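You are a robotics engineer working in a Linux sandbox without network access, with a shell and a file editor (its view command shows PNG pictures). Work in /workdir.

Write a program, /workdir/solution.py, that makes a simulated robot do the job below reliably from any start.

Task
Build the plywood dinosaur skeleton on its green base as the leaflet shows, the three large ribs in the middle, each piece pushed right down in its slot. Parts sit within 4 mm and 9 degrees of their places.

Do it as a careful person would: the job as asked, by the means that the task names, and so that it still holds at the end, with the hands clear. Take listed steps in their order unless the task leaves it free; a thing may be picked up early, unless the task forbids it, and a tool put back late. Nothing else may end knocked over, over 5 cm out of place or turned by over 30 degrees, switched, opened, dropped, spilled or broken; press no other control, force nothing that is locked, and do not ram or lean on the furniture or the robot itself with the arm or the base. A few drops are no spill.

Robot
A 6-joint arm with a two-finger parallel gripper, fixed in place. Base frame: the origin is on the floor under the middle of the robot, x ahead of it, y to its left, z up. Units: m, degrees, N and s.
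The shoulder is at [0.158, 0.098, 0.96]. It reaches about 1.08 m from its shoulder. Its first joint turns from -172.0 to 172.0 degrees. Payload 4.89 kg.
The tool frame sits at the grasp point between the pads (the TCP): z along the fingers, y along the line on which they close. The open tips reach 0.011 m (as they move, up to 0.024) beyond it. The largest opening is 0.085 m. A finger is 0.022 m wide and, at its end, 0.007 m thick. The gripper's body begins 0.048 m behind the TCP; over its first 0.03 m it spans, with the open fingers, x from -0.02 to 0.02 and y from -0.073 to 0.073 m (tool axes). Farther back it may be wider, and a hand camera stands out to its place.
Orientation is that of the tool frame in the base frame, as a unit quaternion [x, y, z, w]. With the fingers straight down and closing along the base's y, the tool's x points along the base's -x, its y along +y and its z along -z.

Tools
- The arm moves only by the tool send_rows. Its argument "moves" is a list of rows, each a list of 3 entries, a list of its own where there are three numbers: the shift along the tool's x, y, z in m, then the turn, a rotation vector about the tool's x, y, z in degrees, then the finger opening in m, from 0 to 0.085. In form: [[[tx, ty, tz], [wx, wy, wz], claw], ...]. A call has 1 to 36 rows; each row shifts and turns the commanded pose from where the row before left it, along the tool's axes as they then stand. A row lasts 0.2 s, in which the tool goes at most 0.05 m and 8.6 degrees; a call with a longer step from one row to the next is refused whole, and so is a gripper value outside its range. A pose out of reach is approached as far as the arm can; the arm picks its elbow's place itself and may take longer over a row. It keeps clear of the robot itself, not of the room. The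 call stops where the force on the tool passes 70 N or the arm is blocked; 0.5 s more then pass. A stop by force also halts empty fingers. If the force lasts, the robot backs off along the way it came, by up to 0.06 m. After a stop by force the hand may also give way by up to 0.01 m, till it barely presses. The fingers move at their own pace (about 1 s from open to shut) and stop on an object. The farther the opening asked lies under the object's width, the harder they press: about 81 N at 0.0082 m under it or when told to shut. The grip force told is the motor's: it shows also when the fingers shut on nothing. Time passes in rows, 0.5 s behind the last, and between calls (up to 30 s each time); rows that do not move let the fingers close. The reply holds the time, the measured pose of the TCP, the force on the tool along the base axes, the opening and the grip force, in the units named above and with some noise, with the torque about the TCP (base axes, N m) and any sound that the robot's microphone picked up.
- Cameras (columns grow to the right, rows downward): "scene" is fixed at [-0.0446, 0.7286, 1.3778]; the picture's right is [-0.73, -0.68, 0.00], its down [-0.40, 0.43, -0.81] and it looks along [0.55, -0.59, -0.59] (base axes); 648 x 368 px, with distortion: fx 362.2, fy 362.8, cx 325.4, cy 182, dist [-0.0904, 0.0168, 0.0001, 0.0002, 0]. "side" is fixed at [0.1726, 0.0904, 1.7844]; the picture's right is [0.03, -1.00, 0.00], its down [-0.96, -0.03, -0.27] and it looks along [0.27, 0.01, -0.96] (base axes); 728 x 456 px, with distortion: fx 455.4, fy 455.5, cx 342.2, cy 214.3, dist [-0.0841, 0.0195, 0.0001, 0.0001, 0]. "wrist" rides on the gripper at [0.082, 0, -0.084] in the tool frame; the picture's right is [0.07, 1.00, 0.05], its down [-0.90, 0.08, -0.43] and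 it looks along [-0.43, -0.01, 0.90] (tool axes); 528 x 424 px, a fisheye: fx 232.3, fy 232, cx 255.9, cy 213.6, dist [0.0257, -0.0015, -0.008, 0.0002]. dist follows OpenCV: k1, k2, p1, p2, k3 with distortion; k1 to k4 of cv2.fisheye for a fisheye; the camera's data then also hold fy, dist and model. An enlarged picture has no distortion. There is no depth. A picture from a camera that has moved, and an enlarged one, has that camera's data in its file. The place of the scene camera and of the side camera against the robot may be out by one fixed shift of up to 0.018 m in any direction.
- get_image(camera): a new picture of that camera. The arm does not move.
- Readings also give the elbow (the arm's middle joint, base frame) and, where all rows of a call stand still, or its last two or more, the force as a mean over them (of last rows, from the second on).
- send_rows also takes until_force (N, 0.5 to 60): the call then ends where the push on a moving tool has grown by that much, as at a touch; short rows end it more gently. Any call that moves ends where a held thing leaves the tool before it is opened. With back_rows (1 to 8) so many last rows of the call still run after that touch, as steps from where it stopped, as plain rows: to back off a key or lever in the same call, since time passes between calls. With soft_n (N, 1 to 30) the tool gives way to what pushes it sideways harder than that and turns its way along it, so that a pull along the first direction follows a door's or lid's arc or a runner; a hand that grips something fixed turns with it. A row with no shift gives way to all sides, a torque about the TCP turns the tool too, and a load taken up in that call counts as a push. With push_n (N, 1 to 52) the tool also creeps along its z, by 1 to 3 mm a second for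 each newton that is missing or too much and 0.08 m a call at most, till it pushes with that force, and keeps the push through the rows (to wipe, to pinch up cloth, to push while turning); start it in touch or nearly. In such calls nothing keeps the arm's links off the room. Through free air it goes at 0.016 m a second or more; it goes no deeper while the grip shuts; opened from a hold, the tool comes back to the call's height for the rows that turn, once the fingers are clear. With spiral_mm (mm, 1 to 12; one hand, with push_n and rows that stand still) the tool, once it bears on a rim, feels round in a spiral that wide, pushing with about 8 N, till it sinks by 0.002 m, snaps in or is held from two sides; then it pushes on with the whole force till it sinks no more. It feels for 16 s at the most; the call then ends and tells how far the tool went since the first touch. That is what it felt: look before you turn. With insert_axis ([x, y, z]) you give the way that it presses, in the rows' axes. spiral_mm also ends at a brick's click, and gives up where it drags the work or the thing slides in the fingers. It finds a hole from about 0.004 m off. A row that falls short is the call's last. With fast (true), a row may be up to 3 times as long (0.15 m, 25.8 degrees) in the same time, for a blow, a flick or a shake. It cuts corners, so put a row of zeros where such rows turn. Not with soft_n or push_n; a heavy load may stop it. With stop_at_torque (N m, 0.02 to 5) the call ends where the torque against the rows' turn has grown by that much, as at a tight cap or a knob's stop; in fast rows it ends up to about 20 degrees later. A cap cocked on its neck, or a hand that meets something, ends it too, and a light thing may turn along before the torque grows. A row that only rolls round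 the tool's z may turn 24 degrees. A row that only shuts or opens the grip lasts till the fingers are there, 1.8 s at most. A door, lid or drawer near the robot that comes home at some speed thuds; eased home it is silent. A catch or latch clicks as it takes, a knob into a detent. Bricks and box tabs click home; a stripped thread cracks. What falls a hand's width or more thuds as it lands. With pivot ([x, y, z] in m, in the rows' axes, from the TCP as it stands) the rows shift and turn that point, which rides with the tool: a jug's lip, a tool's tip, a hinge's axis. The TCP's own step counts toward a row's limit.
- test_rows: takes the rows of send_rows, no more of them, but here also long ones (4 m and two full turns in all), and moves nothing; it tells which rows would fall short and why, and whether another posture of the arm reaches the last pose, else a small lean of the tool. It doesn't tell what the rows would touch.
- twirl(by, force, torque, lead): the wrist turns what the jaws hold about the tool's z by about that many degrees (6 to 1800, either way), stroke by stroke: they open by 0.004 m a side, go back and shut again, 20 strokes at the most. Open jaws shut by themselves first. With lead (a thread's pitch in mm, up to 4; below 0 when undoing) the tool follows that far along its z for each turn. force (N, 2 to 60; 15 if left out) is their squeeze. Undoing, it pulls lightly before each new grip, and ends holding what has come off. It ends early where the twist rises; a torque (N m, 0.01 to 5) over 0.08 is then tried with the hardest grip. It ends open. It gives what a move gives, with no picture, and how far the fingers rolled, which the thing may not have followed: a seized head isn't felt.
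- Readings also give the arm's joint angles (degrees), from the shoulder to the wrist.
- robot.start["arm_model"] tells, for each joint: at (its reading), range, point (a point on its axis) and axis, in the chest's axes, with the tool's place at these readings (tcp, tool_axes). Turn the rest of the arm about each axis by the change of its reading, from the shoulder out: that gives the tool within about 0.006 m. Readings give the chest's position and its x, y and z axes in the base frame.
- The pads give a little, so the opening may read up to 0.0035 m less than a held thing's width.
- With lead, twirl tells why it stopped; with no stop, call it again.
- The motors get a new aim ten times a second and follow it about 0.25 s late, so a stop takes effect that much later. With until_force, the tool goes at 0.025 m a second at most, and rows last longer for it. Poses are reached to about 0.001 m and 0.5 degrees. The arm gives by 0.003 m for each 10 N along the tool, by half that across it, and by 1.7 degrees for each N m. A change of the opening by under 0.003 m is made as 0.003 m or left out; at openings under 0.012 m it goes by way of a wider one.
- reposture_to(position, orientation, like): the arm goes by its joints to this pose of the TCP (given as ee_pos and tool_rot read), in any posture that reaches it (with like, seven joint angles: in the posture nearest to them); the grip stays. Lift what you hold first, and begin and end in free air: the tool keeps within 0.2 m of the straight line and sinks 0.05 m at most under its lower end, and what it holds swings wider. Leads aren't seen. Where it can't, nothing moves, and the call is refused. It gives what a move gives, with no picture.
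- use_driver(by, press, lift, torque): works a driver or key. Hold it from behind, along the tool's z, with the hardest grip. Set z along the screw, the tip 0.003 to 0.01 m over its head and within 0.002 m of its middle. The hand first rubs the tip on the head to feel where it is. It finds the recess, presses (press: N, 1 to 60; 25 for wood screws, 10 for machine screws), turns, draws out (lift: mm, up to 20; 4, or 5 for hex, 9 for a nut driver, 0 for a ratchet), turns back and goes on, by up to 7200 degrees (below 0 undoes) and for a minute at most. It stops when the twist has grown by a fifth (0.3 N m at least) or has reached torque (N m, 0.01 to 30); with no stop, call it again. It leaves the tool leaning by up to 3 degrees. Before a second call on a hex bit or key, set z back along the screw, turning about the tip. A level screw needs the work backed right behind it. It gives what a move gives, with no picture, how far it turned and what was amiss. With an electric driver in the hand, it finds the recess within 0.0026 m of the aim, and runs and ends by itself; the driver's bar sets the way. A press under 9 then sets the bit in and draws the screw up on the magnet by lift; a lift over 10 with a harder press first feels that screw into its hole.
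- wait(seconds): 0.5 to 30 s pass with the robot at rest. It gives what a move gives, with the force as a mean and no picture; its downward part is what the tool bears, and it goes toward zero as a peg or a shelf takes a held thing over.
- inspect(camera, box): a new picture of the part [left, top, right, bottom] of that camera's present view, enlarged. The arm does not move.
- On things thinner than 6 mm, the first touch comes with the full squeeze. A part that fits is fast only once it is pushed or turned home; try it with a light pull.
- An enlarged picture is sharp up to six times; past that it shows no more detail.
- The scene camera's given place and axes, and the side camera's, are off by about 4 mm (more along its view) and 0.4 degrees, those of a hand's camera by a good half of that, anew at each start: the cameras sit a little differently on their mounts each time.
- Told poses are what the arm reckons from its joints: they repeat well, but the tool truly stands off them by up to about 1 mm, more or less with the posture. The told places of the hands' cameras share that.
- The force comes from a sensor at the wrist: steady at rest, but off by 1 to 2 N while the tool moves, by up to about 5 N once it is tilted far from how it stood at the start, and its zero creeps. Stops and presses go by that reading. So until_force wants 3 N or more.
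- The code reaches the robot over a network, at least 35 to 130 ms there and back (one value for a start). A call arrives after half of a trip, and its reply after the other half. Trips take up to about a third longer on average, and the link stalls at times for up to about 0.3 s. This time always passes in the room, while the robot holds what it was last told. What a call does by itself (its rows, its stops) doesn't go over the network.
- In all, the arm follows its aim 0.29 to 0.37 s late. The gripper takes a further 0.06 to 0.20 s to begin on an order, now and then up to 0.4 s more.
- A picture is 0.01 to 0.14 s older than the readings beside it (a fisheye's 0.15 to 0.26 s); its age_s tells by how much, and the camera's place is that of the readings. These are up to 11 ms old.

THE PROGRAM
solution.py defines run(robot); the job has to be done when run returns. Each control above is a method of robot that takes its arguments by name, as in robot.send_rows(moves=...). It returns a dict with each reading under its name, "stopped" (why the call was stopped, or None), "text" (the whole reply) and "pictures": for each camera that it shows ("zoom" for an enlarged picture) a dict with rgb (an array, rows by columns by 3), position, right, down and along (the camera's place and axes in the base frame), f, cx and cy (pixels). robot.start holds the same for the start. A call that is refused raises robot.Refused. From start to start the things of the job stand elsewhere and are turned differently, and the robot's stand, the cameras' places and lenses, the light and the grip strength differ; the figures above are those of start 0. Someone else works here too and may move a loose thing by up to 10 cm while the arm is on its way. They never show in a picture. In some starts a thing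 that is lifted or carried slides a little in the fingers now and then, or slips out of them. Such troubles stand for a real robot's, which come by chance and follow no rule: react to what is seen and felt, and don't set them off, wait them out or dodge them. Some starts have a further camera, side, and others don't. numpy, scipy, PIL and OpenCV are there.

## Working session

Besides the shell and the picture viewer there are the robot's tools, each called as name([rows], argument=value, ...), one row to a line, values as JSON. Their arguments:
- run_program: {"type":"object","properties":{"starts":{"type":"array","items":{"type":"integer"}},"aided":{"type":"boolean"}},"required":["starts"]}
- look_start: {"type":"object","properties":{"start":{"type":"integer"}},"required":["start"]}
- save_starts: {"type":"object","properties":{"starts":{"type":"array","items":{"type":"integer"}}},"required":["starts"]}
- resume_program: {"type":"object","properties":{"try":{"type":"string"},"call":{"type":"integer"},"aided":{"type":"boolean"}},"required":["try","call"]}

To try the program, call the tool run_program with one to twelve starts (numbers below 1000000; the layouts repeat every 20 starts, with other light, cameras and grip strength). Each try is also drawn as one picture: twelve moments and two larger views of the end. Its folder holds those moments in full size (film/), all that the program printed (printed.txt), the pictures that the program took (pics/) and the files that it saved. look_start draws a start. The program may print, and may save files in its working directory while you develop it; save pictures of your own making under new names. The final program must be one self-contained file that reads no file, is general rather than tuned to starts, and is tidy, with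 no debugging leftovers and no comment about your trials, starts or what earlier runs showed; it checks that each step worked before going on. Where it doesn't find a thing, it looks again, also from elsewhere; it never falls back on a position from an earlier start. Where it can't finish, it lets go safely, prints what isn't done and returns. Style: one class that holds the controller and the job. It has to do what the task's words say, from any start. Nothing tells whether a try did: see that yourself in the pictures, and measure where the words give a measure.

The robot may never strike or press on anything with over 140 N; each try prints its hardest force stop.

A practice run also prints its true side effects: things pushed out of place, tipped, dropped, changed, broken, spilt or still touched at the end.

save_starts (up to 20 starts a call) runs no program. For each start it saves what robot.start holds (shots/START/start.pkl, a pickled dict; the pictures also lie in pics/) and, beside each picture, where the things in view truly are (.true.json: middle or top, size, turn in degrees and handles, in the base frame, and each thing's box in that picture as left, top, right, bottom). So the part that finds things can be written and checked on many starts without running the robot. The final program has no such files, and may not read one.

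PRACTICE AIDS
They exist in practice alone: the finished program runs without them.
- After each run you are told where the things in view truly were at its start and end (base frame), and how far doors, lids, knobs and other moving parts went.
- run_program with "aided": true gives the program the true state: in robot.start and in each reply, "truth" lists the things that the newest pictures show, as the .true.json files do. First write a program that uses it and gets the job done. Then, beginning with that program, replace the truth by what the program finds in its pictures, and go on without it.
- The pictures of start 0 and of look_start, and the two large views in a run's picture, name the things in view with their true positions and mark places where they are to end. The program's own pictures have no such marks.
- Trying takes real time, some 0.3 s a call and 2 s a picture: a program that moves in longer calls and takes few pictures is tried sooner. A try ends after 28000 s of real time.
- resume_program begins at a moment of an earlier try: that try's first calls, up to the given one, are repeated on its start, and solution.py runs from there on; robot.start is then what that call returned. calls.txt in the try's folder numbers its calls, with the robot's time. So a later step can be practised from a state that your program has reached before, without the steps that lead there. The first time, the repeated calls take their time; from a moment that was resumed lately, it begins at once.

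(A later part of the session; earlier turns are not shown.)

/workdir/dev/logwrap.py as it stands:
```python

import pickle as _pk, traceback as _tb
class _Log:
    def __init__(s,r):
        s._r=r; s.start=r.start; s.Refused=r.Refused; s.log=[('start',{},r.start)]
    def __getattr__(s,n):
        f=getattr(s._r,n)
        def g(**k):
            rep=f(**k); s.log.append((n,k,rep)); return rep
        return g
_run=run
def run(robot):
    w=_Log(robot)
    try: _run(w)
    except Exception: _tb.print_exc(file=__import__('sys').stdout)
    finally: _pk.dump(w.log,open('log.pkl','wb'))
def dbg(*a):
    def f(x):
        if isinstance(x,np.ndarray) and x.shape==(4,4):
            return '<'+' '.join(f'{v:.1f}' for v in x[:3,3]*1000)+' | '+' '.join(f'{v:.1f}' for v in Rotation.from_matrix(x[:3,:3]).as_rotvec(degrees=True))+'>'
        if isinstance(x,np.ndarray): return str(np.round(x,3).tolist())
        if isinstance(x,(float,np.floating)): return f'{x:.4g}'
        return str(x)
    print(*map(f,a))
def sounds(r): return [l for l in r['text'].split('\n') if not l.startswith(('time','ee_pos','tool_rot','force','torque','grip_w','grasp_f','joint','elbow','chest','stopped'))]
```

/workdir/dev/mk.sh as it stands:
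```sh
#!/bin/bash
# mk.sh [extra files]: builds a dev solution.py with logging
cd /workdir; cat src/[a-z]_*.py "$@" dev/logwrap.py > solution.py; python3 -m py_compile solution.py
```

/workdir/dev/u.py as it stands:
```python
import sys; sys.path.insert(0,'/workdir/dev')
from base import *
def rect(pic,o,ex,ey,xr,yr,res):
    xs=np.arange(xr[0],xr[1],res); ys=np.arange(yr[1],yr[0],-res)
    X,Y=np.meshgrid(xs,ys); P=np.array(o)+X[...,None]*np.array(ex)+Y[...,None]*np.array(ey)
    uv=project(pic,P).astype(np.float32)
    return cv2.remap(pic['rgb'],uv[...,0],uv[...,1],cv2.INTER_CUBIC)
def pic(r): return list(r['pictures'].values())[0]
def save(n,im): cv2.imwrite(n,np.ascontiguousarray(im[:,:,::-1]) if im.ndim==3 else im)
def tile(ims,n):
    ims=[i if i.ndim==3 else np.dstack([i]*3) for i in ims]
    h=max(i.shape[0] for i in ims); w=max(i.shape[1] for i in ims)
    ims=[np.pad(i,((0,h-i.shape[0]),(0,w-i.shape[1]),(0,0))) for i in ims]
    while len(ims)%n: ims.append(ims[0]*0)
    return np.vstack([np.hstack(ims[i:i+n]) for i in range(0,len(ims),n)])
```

```bash
cd /workdir && cat src/a_head.py src/b_kit.py src/c_vision.py
```

```text
"""Builds the plywood dinosaur skeleton on its green base, in the leaflet's order.

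Every piece of the kit is a flat outline with a thickness. These outlines are fitted to the
edges in the hand camera's pictures: in the holder before a piece is gripped, in the fingers
before it is put in, and in the skeleton afterwards.
"""
from types import SimpleNamespace

import cv2
import numpy as np
from scipy import fft, ndimage
from scipy.spatial import cKDTree
from scipy.spatial.transform import Rotation

MM = 0.001
DEG = np.pi / 180
UP = np.array([0.0, 0.0, 1.0])

# The kit's drawing in mm, as pairs x, z. Its true size is measured by the camera.
# Symmetrical pieces are given by their right half.
HALF_OUTLINES = {
    "small leg frame": """0,77 13,75 21,57.5 22,23.3 15,15.3 15,11 20,11 20,2 21.6,0 32.5,0
        34.2,2.3 34.2,11 40,11 40,15.4 32.3,24.3 38.2,54.7 34.2,83.2 21.3,103 12,109 5.2,109
        3.25,106 3.25,95""",
    "large leg frame": """0,88.1 21.8,86 30,62.5 30.8,23.3 26,15.3 26,11 30.8,11 30.8,2.3 32.5,0
        43.5,0 45,2.2 45,11 51,11 51,15.4 45.1,24.2 51,60.3 47,94.4 32,114.1 12,120 5.2,120
        3.25,117 3.25,106""",
    "large rib": """3.25,62 3.25,51 5.2,48 10.7,48 12.9,57.8 24.8,54 30,38.5 30,19.6 23.3,0 32,0
        40,18.5 40,43.3 28.8,65 7,80 7,94 4,97""",
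    "small rib": """3.25,42 3.25,31 5.2,28 10.8,28 12.9,37.5 19.3,33.8 21.1,26.2 21.1,13.6 14.3,0
        23,0 31,12.8 31,29.7 22.4,45 7,60 7,74 4,77""",
    "tail bone": "3.25,14 3.25,3 5.2,0 12,0 13.1,8.1 21,14 21,20 9,25.5 6,41.5 3.5,44",
    "neck frill": """3.25,14 3.25,3 5.2,0 22,0 36,12 45.7,25 41,34.7 43.7,45.7 35.8,52.7 34.2,63.6
        24.4,66.7 19,75.6 8.5,74.6 0,80""",
    "horn piece": "9.5,11 9.5,3 11.6,0 17.8,0 20,17.2 24,34.8 21.7,57 19,57 14.2,35.5 8,24",
}
OUTLINES = {
    "skull": """-44,0 44,0 38,17 28.5,27 25,47 22,47 17,31.5 7.5,34.5 0,46 -3,46 -5,43 -5,36
        -11.5,36 -11.5,43 -13.5,46 -36,47 -44,39""",
    "backbone": """-190,4 -188,0 -166,6 -147.5,14 -136.5,14 -123.5,26 -112.5,26 -99.5,35 -88.5,35
        -71.2,45 -69.25,48 -69.25,59 -62.75,59 -62.75,48 -60.8,45 -49.5,49 -38.5,49 -22,50 5.5,49
        16.5,46 27.5,46 38.5,41 49.5,41 60.8,34 62.75,37 62.75,48 69.25,48 69.25,37 71.2,34
        86.5,26 97.5,26 104,20 122,13 172,20 188,32 140,32 140,53 122,53 122,32 104,32 102,52
        97.2,54 95.25,51 95.25,40 88.75,40 88.75,51 86.8,54 71.5,62 60.5,62 49.2,69 47.25,66
        47.25,55 40.75,55 40.75,66 38.8,69 27.2,74 25.25,71 25.25,60 18.75,60 18.75,71 16.8,74
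        5.2,77 3.25,74 3.25,63 -3.25,63 -3.25,74 -5.2,77 -16.8,78 -18.75,75 -18.75,64 -25.25,64
        -25.25,75 -27.2,78 -38.8,77 -40.75,74 -40.75,63 -47.25,63 -47.25,74 -49.2,77 -60.5,73
        -71.5,73 -88.8,63 -90.75,60 -90.75,49 -97.25,49 -97.25,60 -99.2,63 -112.8,50 -114.75,47
        -114.75,38 -121.25,38 -121.25,47 -123.2,50 -136.8,38 -138.75,35 -138.75,26 -145.25,26
        -145.25,35 -147.2,38 -168,20""",
}

BASE = (250, 120, 16)
PLY, SKULL_THICKNESS = 6, 18.5

# How the kit is laid out: boxes of each holder (size, place, tint), then its pieces (kind, place).
HOLDERS = {
    "rib holder": (
        [((200, 230, 16), (0, 0, 0), "black")],
        [("large rib", (-48, 30, 6)), ("large rib", (48, 30, 6)), ("large rib", (0, 90, 6)),
         ("small rib", (-48, -30, 6)), ("small rib", (48, -30, 6)), ("tail bone", (-66, -90, 6)),
         ("tail bone", (0, -90, 6)), ("tail bone", (66, -90, 6))]),
    "leg holder": (
        [((200, 230, 16), (0, 0, 0), "black")],
        [("small leg frame", (0, 30, 6)), ("large leg frame", (0, 90, 6)),
         ("neck frill", (0, -30, 6)), ("horn piece", (62, -90, 6))]),
    "backbone holder": (
        [((180, 56, 8), (0, 0, 0), "wood"), ((6, 36, 75), (66, 0, 8), "wood"),
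         ((6, 36, 75), (-66, 0, 8), "wood")],
        [("backbone", (0, 0, 12))]),
    "table": ([], [("skull", (0, 0, 0))]),
}

# The leaflet's steps: the piece, what it goes into, its place there and its turn in degrees.
STEPS = (
    ("small leg frame", "base", (66, 0, 5), 90),
    ("large leg frame", "base", (-66, 0, 5), 90),
    ("backbone", "base", (0, 0, 52), 0),
    ("large rib", "backbone", (22, 0, -2), 90),
    ("large rib", "backbone", (0, 0, 1), 90),
    ("large rib", "backbone", (-22, 0, 2), 90),
    ("small rib", "backbone", (44, 0, 13), 90),
    ("small rib", "backbone", (-44, 0, 21), 90),
    ("tail bone", "backbone", (-94, 0, 35), 90),
    ("tail bone", "backbone", (-118, 0, 24), 90),
    ("tail bone", "backbone", (-142, 0, 12), 90),
    ("neck frill", "backbone", (92, 0, 26), 90),
    ("skull", "backbone", (149, 0, 32), 0),
    ("horn piece", "skull", (-8.25, 0, 25), 90),
)

# For each piece: x, z of the finger tips on it, its width if it is taken by its edges and not
# by its faces, and how far it slides from the first possible touch down into its seat.
GRIPS = {
    "small leg frame": ((0, 83), None, 11),
    "large leg frame": ((0, 94), None, 11),
    "backbone": ((0, 51), None, 28),
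    "large rib": ((0, 81.5), 14, 28),
    "small rib": ((0, 61.5), 14, 28),
    "tail bone": ((0, 12.5), 42, 28),
    "neck frill": ((0, 54), None, 28),
    "skull": ((-18, 15), None, 21),
    "horn piece": ((0, 26), 48, 22),
}

# The leaflet's stand seen from its side, in widths of the leaflet.
LEAFLET = ((0, 0), (0.47, 0), (0.31, 0.64))

def frame(position=(0, 0, 0), yaw=0.0):
    """An upright pose, as a 4 x 4 matrix."""
    return nudge([*position, 0, 0, yaw])


def nudge(step):
    """The pose for a shift followed by a rotation vector."""
    pose = np.eye(4)
    pose[:3, :3] = cv2.Rodrigues(np.array(step[3:6], float))[0]
    pose[:3, 3] = step[:3]
    return pose


def shifted(pose, shift):
    return frame(shift) @ pose


def about(point, step):
    """A nudge that turns about the given point."""
    return frame(point) @ nudge(step) @ frame(-np.asarray(point))


def transform(pose, points):
    return np.asarray(points) @ pose[:3, :3].T + pose[:3, 3]


def inverse(pose):
    return np.linalg.inv(pose)


def yaw_of(pose):
    return np.arctan2(pose[1, 0], pose[0, 0])


def turn_between(first, second):
    """The rotation vector from one pose to another, in the first one's axes."""
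    return Rotation.from_matrix(first[:3, :3].T @ second[:3, :3]).as_rotvec()


def length(vectors):
    return np.linalg.norm(vectors, axis=-1)


def unit(vectors):
    return vectors / np.maximum(length(vectors), 1e-12)[..., None]


def grid(*axes):
    return np.stack(np.meshgrid(*axes, indexing="ij"), -1)


def outline_of(kind):
    text = HALF_OUTLINES.get(kind) or OUTLINES[kind]
    points = np.array([pair.split(",") for pair in text.split()], float)
    if kind in HALF_OUTLINES:
        points = np.vstack([points, points[points[:, 0] > 0][::-1] * [-1, 1]])
    return points


def prism(outline, thickness, pose, tint=None):
    """A body with an anticlockwise outline in its x, z plane and a thickness along its y."""
    count = len(outline)
    corners = np.insert(outline, 1, 0, axis=1)
    following = np.roll(corners, -1, axis=0)
    rims = unit(np.cross([0, 1, 0], following - corners))
    face = np.tile([0.0, 1.0, 0.0], (count, 1))
    half = face * thickness / 2
    body = SimpleNamespace(
        outline=outline, thickness=thickness, pose=pose, tint=tint,
        low=(corners - half).min(0), high=(corners + half).max(0),
        middle=(corners.min(0) + corners.max(0)) / 2,
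        starts=np.vstack([corners + half, corners - half, corners - half]),
        ends=np.vstack([following + half, following - half, corners + half]),
        first_faces=np.vstack([face, -face, np.roll(rims, 1, axis=0)]),
        second_faces=np.vstack([rims, rims, rims]))
    if tint:
        body.skin = skin(body, {"wood": 3, "white": 12}.get(tint, 6) * MM)
    return body


def block(size, pose, tint=None):
    """A box that stands on its origin."""
    x, y, z = size
    return prism(np.array([[-x / 2, 0], [x / 2, 0], [x / 2, z], [-x / 2, z]]), y, pose, tint)


def posed(body, pose):
    return SimpleNamespace(**{**vars(body), "pose": pose})


def inside(outline, points):
    """Which points of the plane lie within an outline."""
    a, b = outline, np.roll(outline, -1, axis=0)
    x, z = points[:, :1], points[:, 1:]
    spans = (a[:, 1] > z) != (b[:, 1] > z)
    slope = (b[:, 0] - a[:, 0]) / np.where(a[:, 1] == b[:, 1], 1, b[:, 1] - a[:, 1])
    return (spans & (x < a[:, 0] + (z - a[:, 1]) * slope)).sum(1) % 2 == 1


def cross2(a, b):
    return a[..., 0] * b[..., 1] - a[..., 1] * b[..., 0]


def blocked(starts, ends, bodies):
    """Which of the straight lines from starts to ends pass through one of the bodies."""
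    hit = np.zeros(len(starts), bool)
    for body in bodies:
        back = inverse(body.pose)
        origin = transform(back, starts)
        way = transform(back, ends) - origin + 1e-12
        low, high = (body.low - origin) / way, (body.high - origin) / way
        enter = np.maximum(np.minimum(low, high).max(1), 0)
        leave = np.minimum(np.maximum(low, high).min(1), 1)
        near = np.flatnonzero((enter < leave) & ~hit)
        if len(near):
            first = (origin + way * enter[:, None])[near, ::2]
            span = (way * (leave - enter)[:, None])[near, None, ::2]
            sides = np.roll(body.outline, -1, axis=0) - body.outline
            gap = body.outline - first[:, None]
            divisor = cross2(span, sides) + 1e-30
            s, t = cross2(gap, sides) / divisor, cross2(gap, span) / divisor
            crossing = ((s > 0) & (s < 1) & (t > 0) & (t < 1)).any(1)
            hit[near] = crossing | inside(body.outline, first)
    return hit


def view_of(picture, correction=np.eye(4), screens=()):
    """A picture with its lens, its pose, and the bodies that hide a part of it."""
    pose = np.eye(4)
    axes = np.array([picture["right"], picture["down"], picture["along"]]).T
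    pose[:3, :3] = Rotation.from_matrix(axes).as_matrix()
    pose[:3, 3] = picture["position"]
    rgb = cv2.GaussianBlur(np.asarray(picture["rgb"], np.float32), (0, 0), 0.7)
    red, green, blue = np.moveaxis(np.log(rgb + 10), 2, 0)
    light = (red + green + blue) / 3
    return SimpleNamespace(
        rgb=rgb, pose=pose @ correction, screens=list(screens),
        tints={"wood": red - 0.35 * green - 0.65 * blue, "green": green - (red + blue) / 2,
               "white": light, "black": -light},
        focal=np.array([picture["f"], picture.get("fy", picture["f"])]),
        centre=np.array([picture["cx"], picture["cy"]]) - 0.5,
        size=np.array(rgb.shape[1::-1]),
        dist=picture.get("dist"), fisheye=picture.get("model") == "fisheye")


def project(view, points, pose=None):
    """Pixels of points, seen from the view's own pose or from another one."""
    local = transform(inverse(view.pose if pose is None else pose), points)
    flat, depth, k = local[..., :2], local[..., 2:], view.dist
    if view.fisheye:
        radius = length(flat)[..., None] + 1e-12
        angle = np.minimum(np.arctan2(radius, depth), 1.5)
        flat = flat / radius * angle * np.polyval([k[3], k[2], k[1], k[0], 1], angle ** 2)
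    else:
        flat = flat / np.maximum(depth, 1e-3)
        if k is not None:
            square = np.minimum((flat ** 2).sum(-1, keepdims=True), 2)
            flat = flat * np.polyval([k[4], k[1], k[0], 1], square)
    return flat * view.focal + view.centre


def rays_of(view, pixels):
    """The directions in which the view sees these pixels."""
    flat = (np.reshape(pixels, (-1, 1, 2)) - view.centre) / view.focal
    undistort = cv2.fisheye.undistortPoints if view.fisheye else cv2.undistortPoints
    local = np.insert(undistort(flat, np.eye(3), view.dist)[:, 0], 2, 1, axis=1)
    return unit(local) @ view.pose[:3, :3].T


def in_picture(view, pixels, margin=2):
    within = ((pixels > margin) & (pixels < view.size - 1 - margin)).all(-1)
    if view.fisheye:
        within &= length(pixels - view.centre) < 0.48 * view.size[0] - margin
    return within


def sample(image, pixels):
    """The image's values at any array of pixels."""
    flat = np.asarray(pixels, np.float32).reshape(-1, 2)
    padded = np.pad(flat, ((0, 1024 - len(flat) % 1024), (0, 0))).reshape(-1, 1024, 2)
    values = cv2.remap(image, padded, None, cv2.INTER_LINEAR, borderMode=cv2.BORDER_REPLICATE)
    channels = image.shape[2:]
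    return values.reshape(-1, *channels)[:len(flat)].reshape(pixels.shape[:-1] + channels)


def pixels_per_metre(view, body):
    middle = transform(body.pose, body.middle)
    return view.focal[0] / length(middle - view.pose[:3, 3])


def edge_points(view, body, bodies, spacing=5):
    """Points on the edges of a body that the view shows, with outward normals in the picture."""
    eye = view.pose[:3, 3]
    scale = pixels_per_metre(view, body)
    counts = np.maximum(length(body.ends - body.starts) * scale / spacing, 1).astype(int)
    edge = np.repeat(np.arange(len(counts)), counts)
    share = (np.arange(len(edge)) - (np.cumsum(counts) - counts)[edge] + 1) / (counts[edge] + 1)
    along = (body.ends - body.starts)[edge]
    local = body.starts[edge] + share[:, None] * along
    first, second = body.first_faces[edge], body.second_faces[edge]
    sight = unit(transform(inverse(body.pose), eye) - local)
    facing = np.array([(first * sight).sum(1), (second * sight).sum(1)]) > 0
    outer = facing[0] != facing[1]
    keep = outer | (facing[0] & ((first * second).sum(1) < np.cos(14 * DEG)))
    local, along, outer = local[keep], unit(along[keep]), outer[keep]
    outward = unit(first + second)[keep]
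    points = transform(body.pose, local)
    beside = transform(body.pose, local + 0.1 * MM * outward)
    pixels = project(view, points)
    stretch = project(view, transform(body.pose, local + 0.1 * MM * along)) - pixels
    normals = unit(stretch)[:, ::-1] * [1, -1]
    normals *= np.where((normals * (project(view, beside) - pixels)).sum(1) < 0, -1, 1)[:, None]
    seen = in_picture(view, pixels, 4) & (length(stretch) > 0.02 * MM * scale)
    seen[seen] = ~blocked(beside[seen], eye, bodies + view.screens)
    alike = [other for other in bodies if other.tint == body.tint]
    clear = outer & seen
    clear[clear] = ~blocked(beside[clear], 2 * beside[clear] - eye, alike)
    return SimpleNamespace(local=local[seen], pixels=pixels[seen], normals=normals[seen],
                           clear=clear[seen], scale=scale)


def find_edges(image, pixels, normals, reach, least):
    """How far along each normal the image has an edge, and whether it has one at all.

    In an image of one channel, only an edge at which the value falls counts.
    """
    reach = int(np.ceil(reach))
    steps = np.arange(-reach - 2, reach + 3)
    line = pixels[:, None] + steps[:, None] * normals[:, None]
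    across = normals[:, None, ::-1] * [1.3, -1.3]
    profile = sum(sample(image, line + side * across) for side in (-1, 0, 1)) / 3
    slope = profile[:, :-2] - profile[:, 2:]
    if image.ndim == 3:
        slope = length(slope)
    before, here, after = slope[:, :-2], slope[:, 1:-1], slope[:, 2:]
    peaks = (here >= before) & (here > after) & (here > least)
    merit = peaks * np.sqrt(np.abs(here)) * np.exp(-(steps[2:-2] / reach) ** 2)
    best = np.arange(len(pixels)), merit.argmax(1)
    bend = np.minimum(before[best] - 2 * here[best] + after[best], -1e-6)
    found = peaks[best]
    return found * (best[1] - reach + 0.5 * (before[best] - after[best]) / bend), found


def match_edges(view, body, bodies, reach):
    """Pairs points on a body's edges with edges in the picture.

    From afar only the outer edges are used, by the body's colour; close by, all of them.
    """
    edges = edge_points(view, body, bodies)
    pixels, normals = edges.pixels, edges.normals
    span = max(reach * edges.scale, 2)
    if reach > 0.9 * MM:
        offsets, found = find_edges(view.tints[body.tint], pixels, normals, span, 0.07)
        found &= edges.clear
    else:
        offsets, found = find_edges(view.rgb, pixels, normals, span, 7)
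        a, b = cKDTree(pixels).query_pairs(5, output_type="ndarray").T
        gap = np.abs(((pixels[a] - pixels[b]) * normals[a]).sum(1))
        crowded = (np.abs((normals[a] * normals[b]).sum(1)) > 0.9) & (gap > 0.7) & (gap < 3.5)
        found[a[crowded]] = found[b[crowded]] = False
    targets = pixels + offsets[:, None] * normals
    return edges.local[found], targets[found], normals[found], span


def fit(views, bodies, place, spread, others=(), reaches=(4, 2, 1, 0.6, 0.4)):
    """Least squares fit of bodies to the edges in the views.

    place(x) gives the poses of the bodies and of the cameras, spread tells how far from zero
    each x may be, and reaches how far (mm) edges are sought in each round.
    """
    spread = np.asarray(spread, float)
    x = np.zeros(len(spread))
    for reach in reaches:
        poses, cameras = place(x * spread)
        now = [posed(body, pose) for body, pose in zip(bodies, poses)]
        matches = [(i, j, *match_edges(posed(view, cameras[i]), body, now + list(others),
                                       reach * MM))
                   for i, view in enumerate(views) for j, body in enumerate(now)]

        def misses(x):
            poses, cameras = place(x * spread)
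            return np.concatenate([
                ((project(views[i], transform(poses[j], local), cameras[i]) - targets)
                 * normals).sum(1) for i, j, local, targets, normals, _ in matches])

        spans = np.concatenate([np.full(len(match[2]), match[5]) for match in matches])
        miss = misses(x)
        slopes = np.array([(misses(x + 1e-3 * step) - miss) / 1e-3 for step in np.eye(len(x))]).T
        for tighten in (0.7, 0.5, 0.35, 0.25, 0.2, 0.15):
            width = np.maximum(spans * tighten, 0.5)
            weighted = slopes.T / (1 + (miss / width) ** 2) ** 2
            x = x - np.linalg.solve(weighted @ slopes + np.eye(len(x)), weighted @ miss + x)
            miss = misses(x)
    return x * spread


def agreement(views, body, others=(), within=0.6 * MM):
    """The share of a body's outer edges that the views show where its pose puts them."""
    hits = []
    for view in views:
        edges = edge_points(view, body, [body, *others])
        span = max(within * edges.scale, 1.2)
        offsets, found = find_edges(view.tints[body.tint], edges.pixels, edges.normals, span, 0.06)
        hits.extend((found & (np.abs(offsets) < span))[edges.clear])
    return np.sum(hits) / max(len(hits), 12)


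def green_patches(view):
    """Green things taken for the base, the likeliest first: the pose that its size suggests."""
    red, green, blue = np.moveaxis(np.log(cv2.GaussianBlur(view.rgb, (0, 0), 1) + 10), 2, 0)
    greenness = np.minimum(green - red - np.median(green - red) + 0.1,
                           green - blue - np.median(green - blue))
    mask = cv2.morphologyEx((greenness > 0.25).astype(np.uint8), cv2.MORPH_OPEN, np.ones((3, 3)))
    labels, count = ndimage.label(mask)
    merits = ndimage.sum(greenness ** 2, labels, np.arange(1, count + 1))
    poses = []
    for index in np.argsort(-merits)[:3]:
        hull = cv2.convexHull(np.argwhere(labels == index + 1)[:, ::-1].astype(np.float32))
        rays = rays_of(view, hull)
        if len(hull) > 3 and rays[:, 2].max() < -0.1:
            (x, y), (a, b), angle = cv2.minAreaRect(np.float32(rays[:, :2] / -rays[:, 2:]))
            drop = np.sqrt(BASE[0] * BASE[1] / (a * b)) * MM
            poses.append(frame(view.pose[:3, 3] + drop * np.array([x, y, -1]),
                               (angle + 90 * (b > a)) * DEG))
    return poses


def meeting_point(lines):
    """The point nearest to lines that are each given by two points."""
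    across = [np.eye(3) - np.outer(unit(b - a), unit(b - a)) for a, b in lines]
    return np.linalg.solve(sum(across), sum(m @ a for m, (a, _) in zip(across, lines)))


def corners_of(body, margin=0.0):
    return transform(body.pose, grid(*zip(body.low - margin, body.high + margin)).reshape(-1, 3))


def hand_at(position, heading):
    """The tool's pose with the fingers down and the camera on the side of the heading."""
    return frame(position, heading) @ np.diag([1.0, -1, -1, 1])


def tip_reach(opening):
    """How far the finger tips stand out beyond the TCP."""
    return np.interp(opening, [0, 0.02, 0.04, 0.06, 0.085], [23.7, 23.4, 21.7, 18.3, 11]) * MM


def hand_bodies(tool, opening, margin=0.0):
    """Boxes around the fingers, the gripper, its camera and the wrist."""
    tip, inner = tip_reach(opening) / MM, opening / 2 / MM
    fingers = [((-11, 11), (inner, inner + 7.5), (tip - 38, tip)),
               ((-8, 8), (inner + 7, inner + 14), (tip - 38, tip - 6)),
               ((-14, 14), (inner, inner + 31), (tip - 58, tip - 36)),
               ((-20, 20), (4, 73), (-80, tip - 52))]
    boxes = fingers + [(x, (-y[1], -y[0]), z) for x, y, z in fingers]
    boxes += [((-20, 20), (-40, 40), (-80, -48)), ((-58, 45), (-45, 45), (-300, -78)),
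              ((45, 108), (-25, 25), (-135, -72))]
    bodies = []
    for box in np.array(boxes) * MM + [-margin, margin]:
        foot = [box[0].mean(), box[1].mean(), box[2, 0]]
        bodies.append(block(box[:, 1] - box[:, 0], tool @ frame(foot)))
    return bodies
```

```bash
cd /workdir && cat src/d_search.py src/m_control.py
```

```text
def covered(view, bodies, stride=3):
    """The mask of the pixels behind which one of the bodies lies."""
    pixels = grid(np.arange(1, view.size[1], stride), np.arange(1, view.size[0], stride))[..., ::-1]
    eye = view.pose[:3, 3]
    hit = blocked(eye + 2 * rays_of(view, pixels), eye, bodies).reshape(pixels.shape[:2])
    return cv2.resize(hit.astype(np.float32), tuple(view.size)) > 0


def woodiness(view):
    """From 0 to 1, how much each pixel looks like plywood."""
    return np.clip((view.tints["wood"] - 0.12) / 0.25, 0, 1) * (view.tints["green"] < 0.3)


def carve(views, masks, points):
    """For each point, the least value that it has in the masks of the views that see it."""
    least, count = np.ones(points.shape[:-1], np.float32), 0
    for view, mask in zip(views, masks):
        pixels = project(view, points)
        hidden = covered(view, view.screens).astype(np.float32)
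        seen = in_picture(view, pixels, 6) & (sample(hidden, pixels) == 0)
        least = np.where(seen, np.minimum(least, sample(mask, pixels)), least)
        count = count + seen
    return least * (count >= 2)


def filling(body, pitch):
    """Points that fill a body, in its own axes."""
    axes = [np.linspace(low, high, 2 * max(round((high - low) / pitch), 1) + 1)[1::2]
            for low, high in zip(body.low, body.high)]
    points = grid(*axes).reshape(-1, 3)
    return points[inside(body.outline, points[:, ::2])]


def upright_places(wood, points, bodies, count=4):
    """The upright poses at which a group of bodies best covers a carved grid of points."""
    pitch = length(points[1, 0, 0] - points[0, 0, 0])
    heights = points[0, 0, :, 2]
    filled = np.vstack([transform(body.pose, filling(body, 2 * MM)) for body in bodies])
    level = np.abs(filled[:, 2:] - heights).argmin(1)
    keep = np.abs(filled[:, 2] - heights[level]) <= 1.1 * MM
    filled, level = filled[keep], level[keep]
    contrast = (ndimage.gaussian_filter(wood, (0.7, 0.7, 0))
                - 0.6 * ndimage.gaussian_filter(wood, (5, 5, 0)))
    spectrum = fft.rfft2(contrast, axes=(0, 1))
    heading = np.arctan2(*(points[1, 0, 0] - points[0, 0, 0])[1::-1])
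    results = []
    for yaw in np.arange(0, 360, 3) * DEG:
        cells = np.round(transform(frame(yaw=yaw), filled)[:, :2] / pitch).astype(int)
        pattern = np.zeros_like(contrast)
        np.add.at(pattern, (cells[:, 0], cells[:, 1], level), 1 / len(cells))
        merit = fft.irfft2((spectrum * fft.rfft2(pattern, axes=(0, 1)).conj()).sum(2),
                           wood.shape[:2])
        cell = np.unravel_index(merit.argmax(), merit.shape)
        results.append((merit[cell], frame([*points[cell][0, :2], 0], heading + yaw)))
    poses = []
    for _, pose in sorted(results, key=lambda result: -result[0]):
        if all(length(pose[:3, 3] - other[:3, 3]) > 0.03
               or length(turn_between(pose, other)) > 25 * DEG for other in poses):
            poses.append(pose)
    return poses[:count]


def fit_together(views, bodies, spread, others=(), reaches=(4, 2, 1, 0.6, 0.4)):
    """The rigid motion that brings a group of bodies onto their edges in the views."""
    middle = np.mean([transform(body.pose, body.middle) for body in bodies], axis=0)

    def place(x):
        return [about(middle, x) @ body.pose for body in bodies], [view.pose for view in views]

    spread = np.array(spread) * np.repeat([MM, DEG], 3)
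    return about(middle, fit(views, bodies, place, spread, others, reaches))


def find_leaflet(views, site):
    """A wedge for the leaflet, whose foot is the longest pale edge on the table beyond the site."""
    pitch = 4 * MM
    floor = grid(np.arange(0.04, 0.36, pitch), np.arange(-0.42, 0.42, pitch), [0])[:, :, 0]
    images = [np.dstack([np.log(view.rgb[..., 0] + 10), view.tints["wood"]])
              + np.where(covered(view, view.screens), np.nan, 0)[..., None] for view in views]
    best = (0, None)
    for yaw in np.arange(-36, 37) * DEG:
        pose = site @ frame(yaw=yaw)
        total, count = 0, 1e-6
        for view, image in zip(views, images):
            pixels = project(view, transform(pose, floor))
            values = sample(image, pixels)
            rise = (values[3:] - values[:-3]).min(-1)
            seen = in_picture(view, pixels)[3:] & ~np.isnan(rise)
            total, count = total + np.where(seen, np.clip(rise, 0, 0.16) - 0.09, 0), count + seen
        run = np.cumsum(total / count, axis=1)
        gain = run - np.minimum.accumulate(run, axis=1)
        row, last = np.unravel_index(gain.argmax(), gain.shape)
        first = run[row, :last + 1].argmin()
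        if gain[row, last] > best[0]:
            width = (last - first) * pitch
            foot = frame((floor[row + 1, first] + floor[row + 2, last]) / 2)
            best = (gain[row, last], prism(np.array(LEAFLET) * width, width, pose @ foot, "white"))
    return best[1]


def skin(body, pitch):
    """Points on the surface of a body, in its own axes."""
    sides = np.roll(body.outline, -1, axis=0)
    rim = np.vstack([np.linspace(a, b, int(length(b - a) / pitch) + 1, endpoint=False)
                     for a, b in zip(body.outline, sides)])
    face = np.unique(filling(body, pitch)[:, ::2], axis=0)
    layers = np.linspace(body.low[1], body.high[1], int(body.thickness / pitch) + 2)
    return np.vstack([np.insert(rim, 1, y, axis=1) for y in layers]
                     + [np.insert(face, 1, y, axis=1) for y in layers[[0, -1]]])


def distances(body, points):
    """How far points lie outside a body's bounding box; below zero within it."""
    local = transform(inverse(body.pose), points)
    beyond = np.maximum(body.low - local, local - body.high)
    return length(np.maximum(beyond, 0)) + np.minimum(beyond.max(-1), 0)


class SkeletonBuilder:
    """The arm's controller and the job."""

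    def __init__(self, robot):
        self.robot = robot
        self.reading = robot.start
        self.opening = OPEN
        self.correction = np.eye(4)
        self.lens = view_of(robot.start["pictures"]["wrist"])
        self.mount = inverse(self.tool) @ self.lens.pose
        model = robot.start["arm_model"]
        self.pivot = np.array(model["point"][0]) + robot.start["chest position"]
        self.sidestep = np.dot(np.subtract(model["point"][5], model["point"][0]), model["axis"][1])
        self.mm = MM
        self.base = None
        self.site = None
        self.leaflet = None
        self.groups = {}
        self.built = []
        self.held = None
        self.in_hand = None

    # Moving

    @property
    def tool(self):
        """The tool's measured pose."""
        pose = frame(self.reading["ee_pos"])
        pose[:3, :3] = Rotation.from_quat(self.reading["tool_rot"]).as_matrix()
        return pose

    def homeward(self, position):
        """The heading at which the last joint is in the middle of its range."""
        x, y = np.subtract(position, self.pivot)[:2]
        return np.arctan2(y, x) - np.arcsin(min(self.sidestep / np.hypot(x, y), 1)) + np.pi

    def twist(self, pose):
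        """How far an upright hand at this pose is turned from its homeward heading."""
        return (yaw_of(pose) - self.homeward(pose[:3, 3]) + np.pi) % (2 * np.pi) - np.pi

    def rows_through(self, poses, step, start=None):
        """Rows that lead through the poses in straight lines."""
        rows, here = [], self.tool if start is None else start
        for pose in poses:
            shift, turn = pose[:3, 3] - here[:3, 3], turn_between(here, pose)
            count = int(max(length(shift) / step, length(turn) / (8 * DEG))) + 1
            for done in range(count):
                axes = here[:3, :3] @ cv2.Rodrigues(turn * done / count)[0]
                rows.append([(shift @ axes / count).tolist(), (turn / count / DEG).tolist(),
                             self.opening])
            here = pose
        return rows

    def send(self, rows, rest=0, **options):
        """Sends rows and some still ones. Tells whether all of them ran in full."""
        rows = rows + [[[0, 0, 0], [0, 0, 0], self.opening]] * rest
        for first in range(0, len(rows), 36):
            self.reading = self.robot.send_rows(moves=rows[first:first + 36], **options)
            if self.reading["stopped"] or "out of reach" in self.reading["text"]:
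                return False
        return True

    def move(self, *poses, step=0.04, **options):
        return self.send(self.rows_through(poses, step), **options)

    def settle_at(self, pose):
        """Moves to a nearby pose and takes out what error is left."""
        for _ in range(4):
            if not self.move(pose, step=0.02, rest=2):
                return False
            if (length(self.tool[:3, 3] - pose[:3, 3]) < 0.25 * MM
                    and length(turn_between(self.tool, pose)) < 0.2 * DEG):
                break
        return True

    def crossing(self, goal, height, count):
        """Upright poses on the level way from the tool to a goal."""
        start = self.tool
        ends = np.array([start[:3, 3], goal[:3, 3]])
        ends[:, 2] = np.maximum(ends[:, 2], height)
        twists = np.linspace(self.twist(start), self.twist(goal), count)
        return [hand_at(place, self.homeward(place) + twist)
                for place, twist in zip(np.linspace(*ends, count), twists)]

    def travel(self, goal):
        """Goes up, across above all that stands on the table, and down to a pose."""
        height = min(self.tool[2, 3], goal[2, 3])
        if self.groups:
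            points = self.obstacles()
            while any(self.room(pose, self.grip_width(), points, self.held) < 0.02
                      for pose in self.crossing(goal, height, 16)):
                height += 0.01
        return self.move(*self.crossing(goal, height, 4), goal, rest=3)

    def grip_width(self):
        return max(self.reading["grip_width"], self.opening)

    def bodies(self, *without):
        """All that is known to stand on the table."""
        known = [self.base, self.leaflet, *self.built, *sum(self.groups.values(), [])]
        return [body for body in known
                if not any(body is other for other in (None, self.held, *without))]

    def obstacles(self, *without):
        return np.vstack([transform(body.pose, body.skin) for body in self.bodies(*without)])

    def room(self, tool, opening, points, held=None):
        """The least distance from the hand, and what it holds, to any of the points."""
        bodies = hand_bodies(tool, opening) + ([posed(held, tool @ self.in_hand)] if held else [])
        points = points[length(points - tool[:3, 3]) < 0.33]
        return min(distances(body, points).min(initial=1) for body in bodies)

    def set_opening(self, opening):
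        self.opening = float(np.clip(opening, 0, OPEN))
        self.send([], rest=2)

    # Looking

    def wrist_view(self, picture):
        hand = hand_bodies(self.tool, self.reading["grip_width"], 1 * MM)
        return view_of(picture, self.correction, hand[:-1])

    def glance(self):
        """The hand camera's whole picture."""
        return self.wrist_view(self.robot.get_image(camera="wrist")["pictures"]["wrist"])

    def enlarge(self, camera, lens, points):
        pixels = project(lens, points)
        middle = np.clip((pixels.min(0) + pixels.max(0)) / 2, 40, lens.size - 40)
        half = np.maximum(np.ptp(pixels, axis=0) / 2, lens.size / 12)
        box = [*np.maximum(middle - half, 0), *np.minimum(middle + half, lens.size)]
        return self.robot.inspect(camera=camera, box=[int(v) for v in box])["pictures"]["zoom"]

    def close_up(self, points):
        """An enlarged picture of these points from the hand camera."""
        lens = posed(self.lens, self.tool @ self.mount @ self.correction)
        return self.wrist_view(self.enlarge("wrist", lens, points))
```

```bash
cd /workdir && cat src/n_find.py src/p_job.py dev/lib.py
```

```text
    # Finding the kit

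    def site_at(self, point):
        """A frame at a point, with its x leading away from the robot."""
        return frame(point, np.arctan2(*(point - self.pivot)[1::-1]))

    def measure_base(self, guess):
        """Measures the base, the kit's size and how the hand camera truly sits."""
        site = self.site_at(np.append(guess[:2], self.tool[2, 3]))
        views, lines = [], []
        for side in (-0.1, 0.1):
            place = transform(site, [-0.06, side, 0])
            self.travel(hand_at(place, self.homeward(place)))
            view = self.glance()
            patches = green_patches(view)
            if not patches:
                return False
            lines.append((view.pose[:3, 3], patches[0][:3, 3]))
            views.append(self.close_up(corners_of(block(np.array(BASE) * MM, patches[0]), 0.015)))
        top = meeting_point(lines)
        scale = length(top - lines[1][0]) / length(lines[1][1] - lines[1][0])
        base = block(np.array(BASE) * scale * MM, frame(top - 12 * MM * UP, yaw_of(patches[0])),
                     "green")
        above = top + 0.14 * UP
        for twist in (-100, 100, 0):
            self.travel(hand_at(above, self.homeward(above) + twist * DEG))
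            views.append(self.close_up(corners_of(base, 0.015)))

        def place(x):
            return ([base.pose @ nudge(x[:6]) @ np.diag([1 + x[6]] * 3 + [1])],
                    [view.pose @ nudge(x[7:]) for view in views])

        spread = [0.02, 0.02, 0.02, 0.001, 0.001, 0.1, 0.08, *[0.003] * 3, *[0.004] * 3]
        x = fit(views, [base], place, spread, reaches=(15, 10, 6, 3, 3, 1.5, 1.5, 0.8, 0.8, 0.8))
        (pose,), cameras = place(x)
        views = [posed(view, camera) for view, camera in zip(views, cameras)]
        if agreement(views, posed(base, pose)) < 0.6:
            return False
        self.mm = scale * (1 + x[6]) * MM
        base = block(np.array(BASE) * self.mm, frame(pose[:3, 3], yaw_of(pose)), "green")
        slots = np.array([[66, 24, 16], [66, -24, 16], [-66, 41, 16], [-66, -41, 16]]) * self.mm
        base.pose = min((base.pose, base.pose @ frame(yaw=np.pi)), key=lambda pose: sum(
            sample(view.tints["white"], project(view, transform(pose, slots))).sum()
            for view in views))

        # Pictures cannot tell the camera's place along the tool, but a touch on the base can.
        axis = views[-1].pose[:3, :3].T @ UP
        top = transform(base.pose, base.high * UP) + tip_reach(0) * UP
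        self.opening = 0.0
        self.move(hand_at(top + 0.02 * UP, self.homeward(top)), rest=4)
        touched = not self.move(shifted(self.tool, -0.04 * UP), step=0.002, until_force=4)
        error = self.tool[2, 3] - top[2]
        self.opening = OPEN
        self.move(shifted(self.tool, 0.15 * UP))
        self.correction = nudge(x[7:]) @ frame(error * axis)
        self.base = posed(base, shifted(base.pose, error * UP))
        self.base.kind = "base"
        self.site = self.site_at(self.base.pose[:3, 3])
        dbg('base', self.base.pose, 'k', self.mm * 1000, 'corr', self.correction, 'zerr', error * 1000)
        return touched

    def find_base(self):
        for camera in ("scene", "side", "wrist"):
            if camera in self.robot.start["pictures"]:
                picture = self.robot.get_image(camera=camera)["pictures"][camera]
                for patch in green_patches(view_of(picture))[:1]:
                    if self.measure_base(patch[:3, 3]):
                        return
        raise RuntimeError("the green base was not found")

    def look_around(self, stands):
        """Whole pictures from places high above the table, given in the site's x, y."""
        views = []
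        self.opening = OPEN
        for x, y in stands:
            pose = hand_at(transform(self.site, [x, y, 0.24]), yaw_of(self.site) + np.pi)
            pose = pose @ nudge([0, 0, 0, 0, -14 * DEG, 0])
            if views:
                self.move(pose, rest=3)
            else:
                self.travel(pose)
            views.append(self.glance())
        return views

    def drawn_group(self, name):
        """A holder and its pieces, standing at the table's height over the origin."""
        boxes, pieces = HOLDERS[name]
        foot = frame(self.site[2, 3] * UP)
        group = []
        for size, place, tint in boxes:
            group.append(block(np.array(size) * self.mm, foot @ frame(np.array(place) * self.mm), tint))
            group[-1].kind = name
        for kind, place in pieces:
            thickness = SKULL_THICKNESS if kind == "skull" else PLY
            group.append(prism(outline_of(kind) * self.mm, thickness * self.mm,
                               foot @ frame(np.array(place) * self.mm), "wood"))
            group[-1].kind = kind
        for body in group:
            body.drawn = body.pose
        return group

    def survey(self, groups):
        """Looks over the whole table for these groups. Returns the names of the missing ones."""
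        views = self.look_around([(0, -0.42), (-0.1, -0.25), (-0.02, -0.08), (-0.05, 0.1),
                                  (-0.1, 0.28), (0, 0.45)])
        self.leaflet = find_leaflet(views[1:5], self.site) or self.leaflet
        dbg('leaflet', self.leaflet.thickness, transform(self.leaflet.pose, self.leaflet.middle), self.leaflet.pose)
        points = transform(self.site, grid(np.arange(-130, 110) * 0.003, np.arange(-225, 225) * 0.003,
                                           np.arange(20, 95, 10) * self.mm))
        wood = carve(views, [cv2.dilate(woodiness(view), np.ones((3, 3))) for view in views], points)
        missing = []
        for name, group in groups.items():
            self.groups.pop(name, None)
            others = self.bodies()
            filled = wood > 0
            for body in others:
                wood[filled] *= distances(body, points[filled]) > 8 * MM
            pieces = [posed(body, body.drawn) for body in group if body.kind in GRIPS]
            results = []
            for pose in upright_places(wood, points, pieces):
                trial = [posed(body, pose @ body.drawn) for body in group]
                pose = fit_together(views, trial, (5, 5, 0.3, 0.1, 0.1, 3), others, (6, 4, 2, 1.5)) @ pose
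                trial = [posed(body, pose @ body.drawn) for body in group]
                results.append((np.mean([agreement(views, body, others + trial) for body in trial if body.kind in GRIPS]), pose))
            merit, pose = max(results, key=lambda result: result[0])
            dbg(name, np.array([r[0] for r in results]), pose)
            if merit < 0.45:
                missing.append(name)
                continue
            for body in group:
                body.pose = pose @ body.drawn
            self.groups[name] = group
        return missing

    # Building

    def grips(self, piece):
        """The two poses of the tool on an upright piece, in the piece's axes, and its width."""
        (x, z), span, _ = GRIPS[piece.kind]
        width = span * self.mm if span else piece.thickness
        place = np.array([x, 0, z]) * self.mm + tip_reach(width) * UP
        return [hand_at(place, (turn + 90 * bool(span)) * DEG) for turn in (0, 180)], width

    def refit(self, views, bodies, spread, reaches=(4, 2, 1, 0.6, 0.4)):
        others = self.bodies(*bodies)
        if self.held and not any(body is self.held for body in bodies):
            others.append(posed(self.held, self.tool @ self.in_hand))
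        motion = fit_together(views, bodies, spread, others, reaches)
        before = bodies[0].pose
        for body in bodies:
            body.pose = motion @ body.pose
        merit = np.mean([agreement(views, body, others + bodies) for body in bodies])
        dbg('   fit', bodies[0].kind, len(bodies), merit, inverse(before) @ bodies[0].pose)
        return merit

    def step(self, kind, host_kind, place, turn):
        dbg('STEP', kind, self.reading['time'])
        host = next(body for body in [self.base, *self.built] if body.kind == host_kind)
        name, piece = next((name, body) for name, group in self.groups.items() for body in group if body.kind == kind)
        grips, width = self.grips(piece)
        grip = min(grips, key=lambda g: abs(self.twist(piece.pose @ g)))
        self.opening = width + 0.014
        self.travel(shifted(piece.pose @ grip, 0.06 * UP))
        view = self.close_up(corners_of(piece, 0.01))
        self.refit([view], [piece], (2, 2, 0.5, 1, 1, 1))
        self.settle_at(shifted(piece.pose @ grip, 0.035 * UP))
        self.move(piece.pose @ grip, step=0.005, until_force=6)
        self.settle_at(piece.pose @ grip)
        self.set_opening(0)
        dbg('  shut', self.reading['grip_width'], width, self.reading['grasp_force'], self.reading['force'])
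        self.groups[name] = [body for body in self.groups[name] if body is not piece]
        self.held, self.in_hand = piece, inverse(self.tool) @ piece.pose
        self.move(shifted(self.tool, 0.03 * UP), step=0.01)
        seats = [frame(np.array(place) * self.mm, (turn + flip) * DEG) for flip in ((0, 180) if kind in HALF_OUTLINES else (0,))]
        seat = min(seats, key=lambda s: abs(self.twist(host.pose @ s @ grip)))
        depth = GRIPS[kind][2] * self.mm
        goal = lambda h: shifted(host.pose @ seat @ inverse(self.in_hand), h * UP)
        self.travel(goal(depth + (0.07 if 'rib' in kind else 0.02)))
        for _ in range(2):
            piece.pose = self.tool @ self.in_hand
            view = self.close_up(corners_of(piece, 0.015))
            self.enlarge('scene', view_of(self.robot.start['pictures']['scene']), corners_of(piece, 0.03))
            self.refit([view], [piece], (2, 2, 2, 2, 2, 2))
            self.in_hand = inverse(self.tool) @ piece.pose
            whole = self.glance()
            self.refit([view, whole], [self.base, *self.built], (2, 2, 0.5, 0.1, 0.1, 1))
            self.settle_at(goal(depth + 0.005))
        ok = self.move(goal(-0.002), step=0.003, until_force=5)
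        dbg('  in', ok, inverse(goal(0)) @ self.tool, self.reading['force'], sounds(self.reading))
        for _ in range(4):
            self.send([[[0, 0, 0.0015], [0, 0, 0], 0]], rest=2)
            dbg('  push', inverse(goal(0)) @ self.tool, self.reading['force'], sounds(self.reading))
        self.move(self.tool)
        self.send([[[0, 0, -0.005], [0, 0, 0], 0]], rest=2)
        self.set_opening(width + 0.012)
        self.held = None
        piece.pose = host.pose @ seat
        self.built.append(piece)
        self.move(shifted(self.tool, 0.06 * UP), rest=3)
        view = self.close_up(corners_of(piece, 0.015))
        self.refit([view], [piece], (2, 2, 2, 2, 2, 2))

    def build(self):
        self.find_base()
        self.survey({name: self.drawn_group(name) for name in HOLDERS})
        for step in STEPS:
            self.step(*step)
        self.move(shifted(self.tool, 0.1 * UP))


def run(robot):
    SkeletonBuilder(robot).build()
import glob,pickle,json,sys,time
exec(compile(''.join(open(f).read() for f in sorted(glob.glob('/workdir/src/[a-z]_*.py'))),'/workdir/dev/all.py','exec'))
open('/workdir/dev/all.py','w').write(''.join(open(f).read() for f in sorted(glob.glob('/workdir/src/[a-z]_*.py'))))
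from u import save,tile,pic
KS=np.array([0.9828,0.9564,0.972,0.9781,1.0674,1.111,1.0372,1.0826,1.0534,1.0493,0.9664,0.953,0.9769,1.0789,1.0379,1.1021,1.0652,1.094,0.9885,1.0024])/1.029
def draw(view,bodies,others=(),z=1):
    im=np.clip(view.rgb,0,255).astype(np.uint8); im=cv2.resize(im,None,fx=z,fy=z)
    for b in bodies:
        e=edge_points(view,b,list(bodies)+list(others))
        for p,c in zip(e.pixels,e.clear):
            q=(p+0.5)*z-0.5
            cv2.circle(im,(int(q[0]*16),int(q[1]*16)),10,(0,255,0) if c else (0,255,255),-1,cv2.LINE_AA,4)
    return im
def load(run):
    L=pickle.load(open(f'/workdir/runs/{run}/log.pkl','rb')); out=[]
    for i,(n,k,r) in enumerate(L):
        if 'ee_pos' in r:
            tool=frame(r['ee_pos']); tool[:3,:3]=Rotation.from_quat(r['tool_rot']).as_matrix(); w=r['grip_width']
        if n in('inspect','get_image'):
            out.append(SimpleNamespace(call=i,kind=n,camera=k['camera'],pic=pic(r),tool=tool,width=w,truth=r.get('truth')))
    return L,out
def V(o,corr=np.eye(4)):
    v=view_of(o.pic,corr,hand_bodies(o.tool,o.width,MM)[:-1]); v.tool=o.tool; return v
def truth(s):
    T={}
    for c in('scene','wrist','side'):
        for t in json.load(open(f'/workdir/shots/{s%20}/pics/000_{c}.true.json'))['things']: T[(t['name'],tuple(t['centre']))]=t
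    return list(T.values())
def six(T): return np.r_[T[:3,3]*1000,Rotation.from_matrix(T[:3,:3]).as_rotvec(degrees=True)].round(2)
np.set_printoptions(suppress=True,linewidth=200)
```

```bash
cd /workdir && sed -i 's/^UP = np.array.*/&\nOPEN = 0.085/' src/a_head.py && dev/mk.sh && tail -4 src/a_head.py && cat dev/u.py; nproc; free -g
```

```text
DEG = np.pi / 180
UP = np.array([0.0, 0.0, 1.0])
OPEN = 0.085

import sys; sys.path.insert(0,'/workdir/dev')
from base import *
def rect(pic,o,ex,ey,xr,yr,res):
    xs=np.arange(xr[0],xr[1],res); ys=np.arange(yr[1],yr[0],-res)
    X,Y=np.meshgrid(xs,ys); P=np.array(o)+X[...,None]*np.array(ex)+Y[...,None]*np.array(ey)
    uv=project(pic,P).astype(np.float32)
    return cv2.remap(pic['rgb'],uv[...,0],uv[...,1],cv2.INTER_CUBIC)
def pic(r): return list(r['pictures'].values())[0]
def save(n,im): cv2.imwrite(n,np.ascontiguousarray(im[:,:,::-1]) if im.ndim==3 else im)
def tile(ims,n):
    ims=[i if i.ndim==3 else np.dstack([i]*3) for i in ims]
    h=max(i.shape[0] for i in ims); w=max(i.shape[1] for i in ims)
    ims=[np.pad(i,((0,h-i.shape[0]),(0,w-i.shape[1]),(0,0))) for i in ims]
    while len(ims)%n: ims.append(ims[0]*0)
    return np.vstack([np.hstack(ims[i:i+n]) for i in range(0,len(ims),n)])
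2
               total        used        free      shared  buff/cache   available
Mem:               3           0           3           0           0           3
Swap:              0           0           0
```

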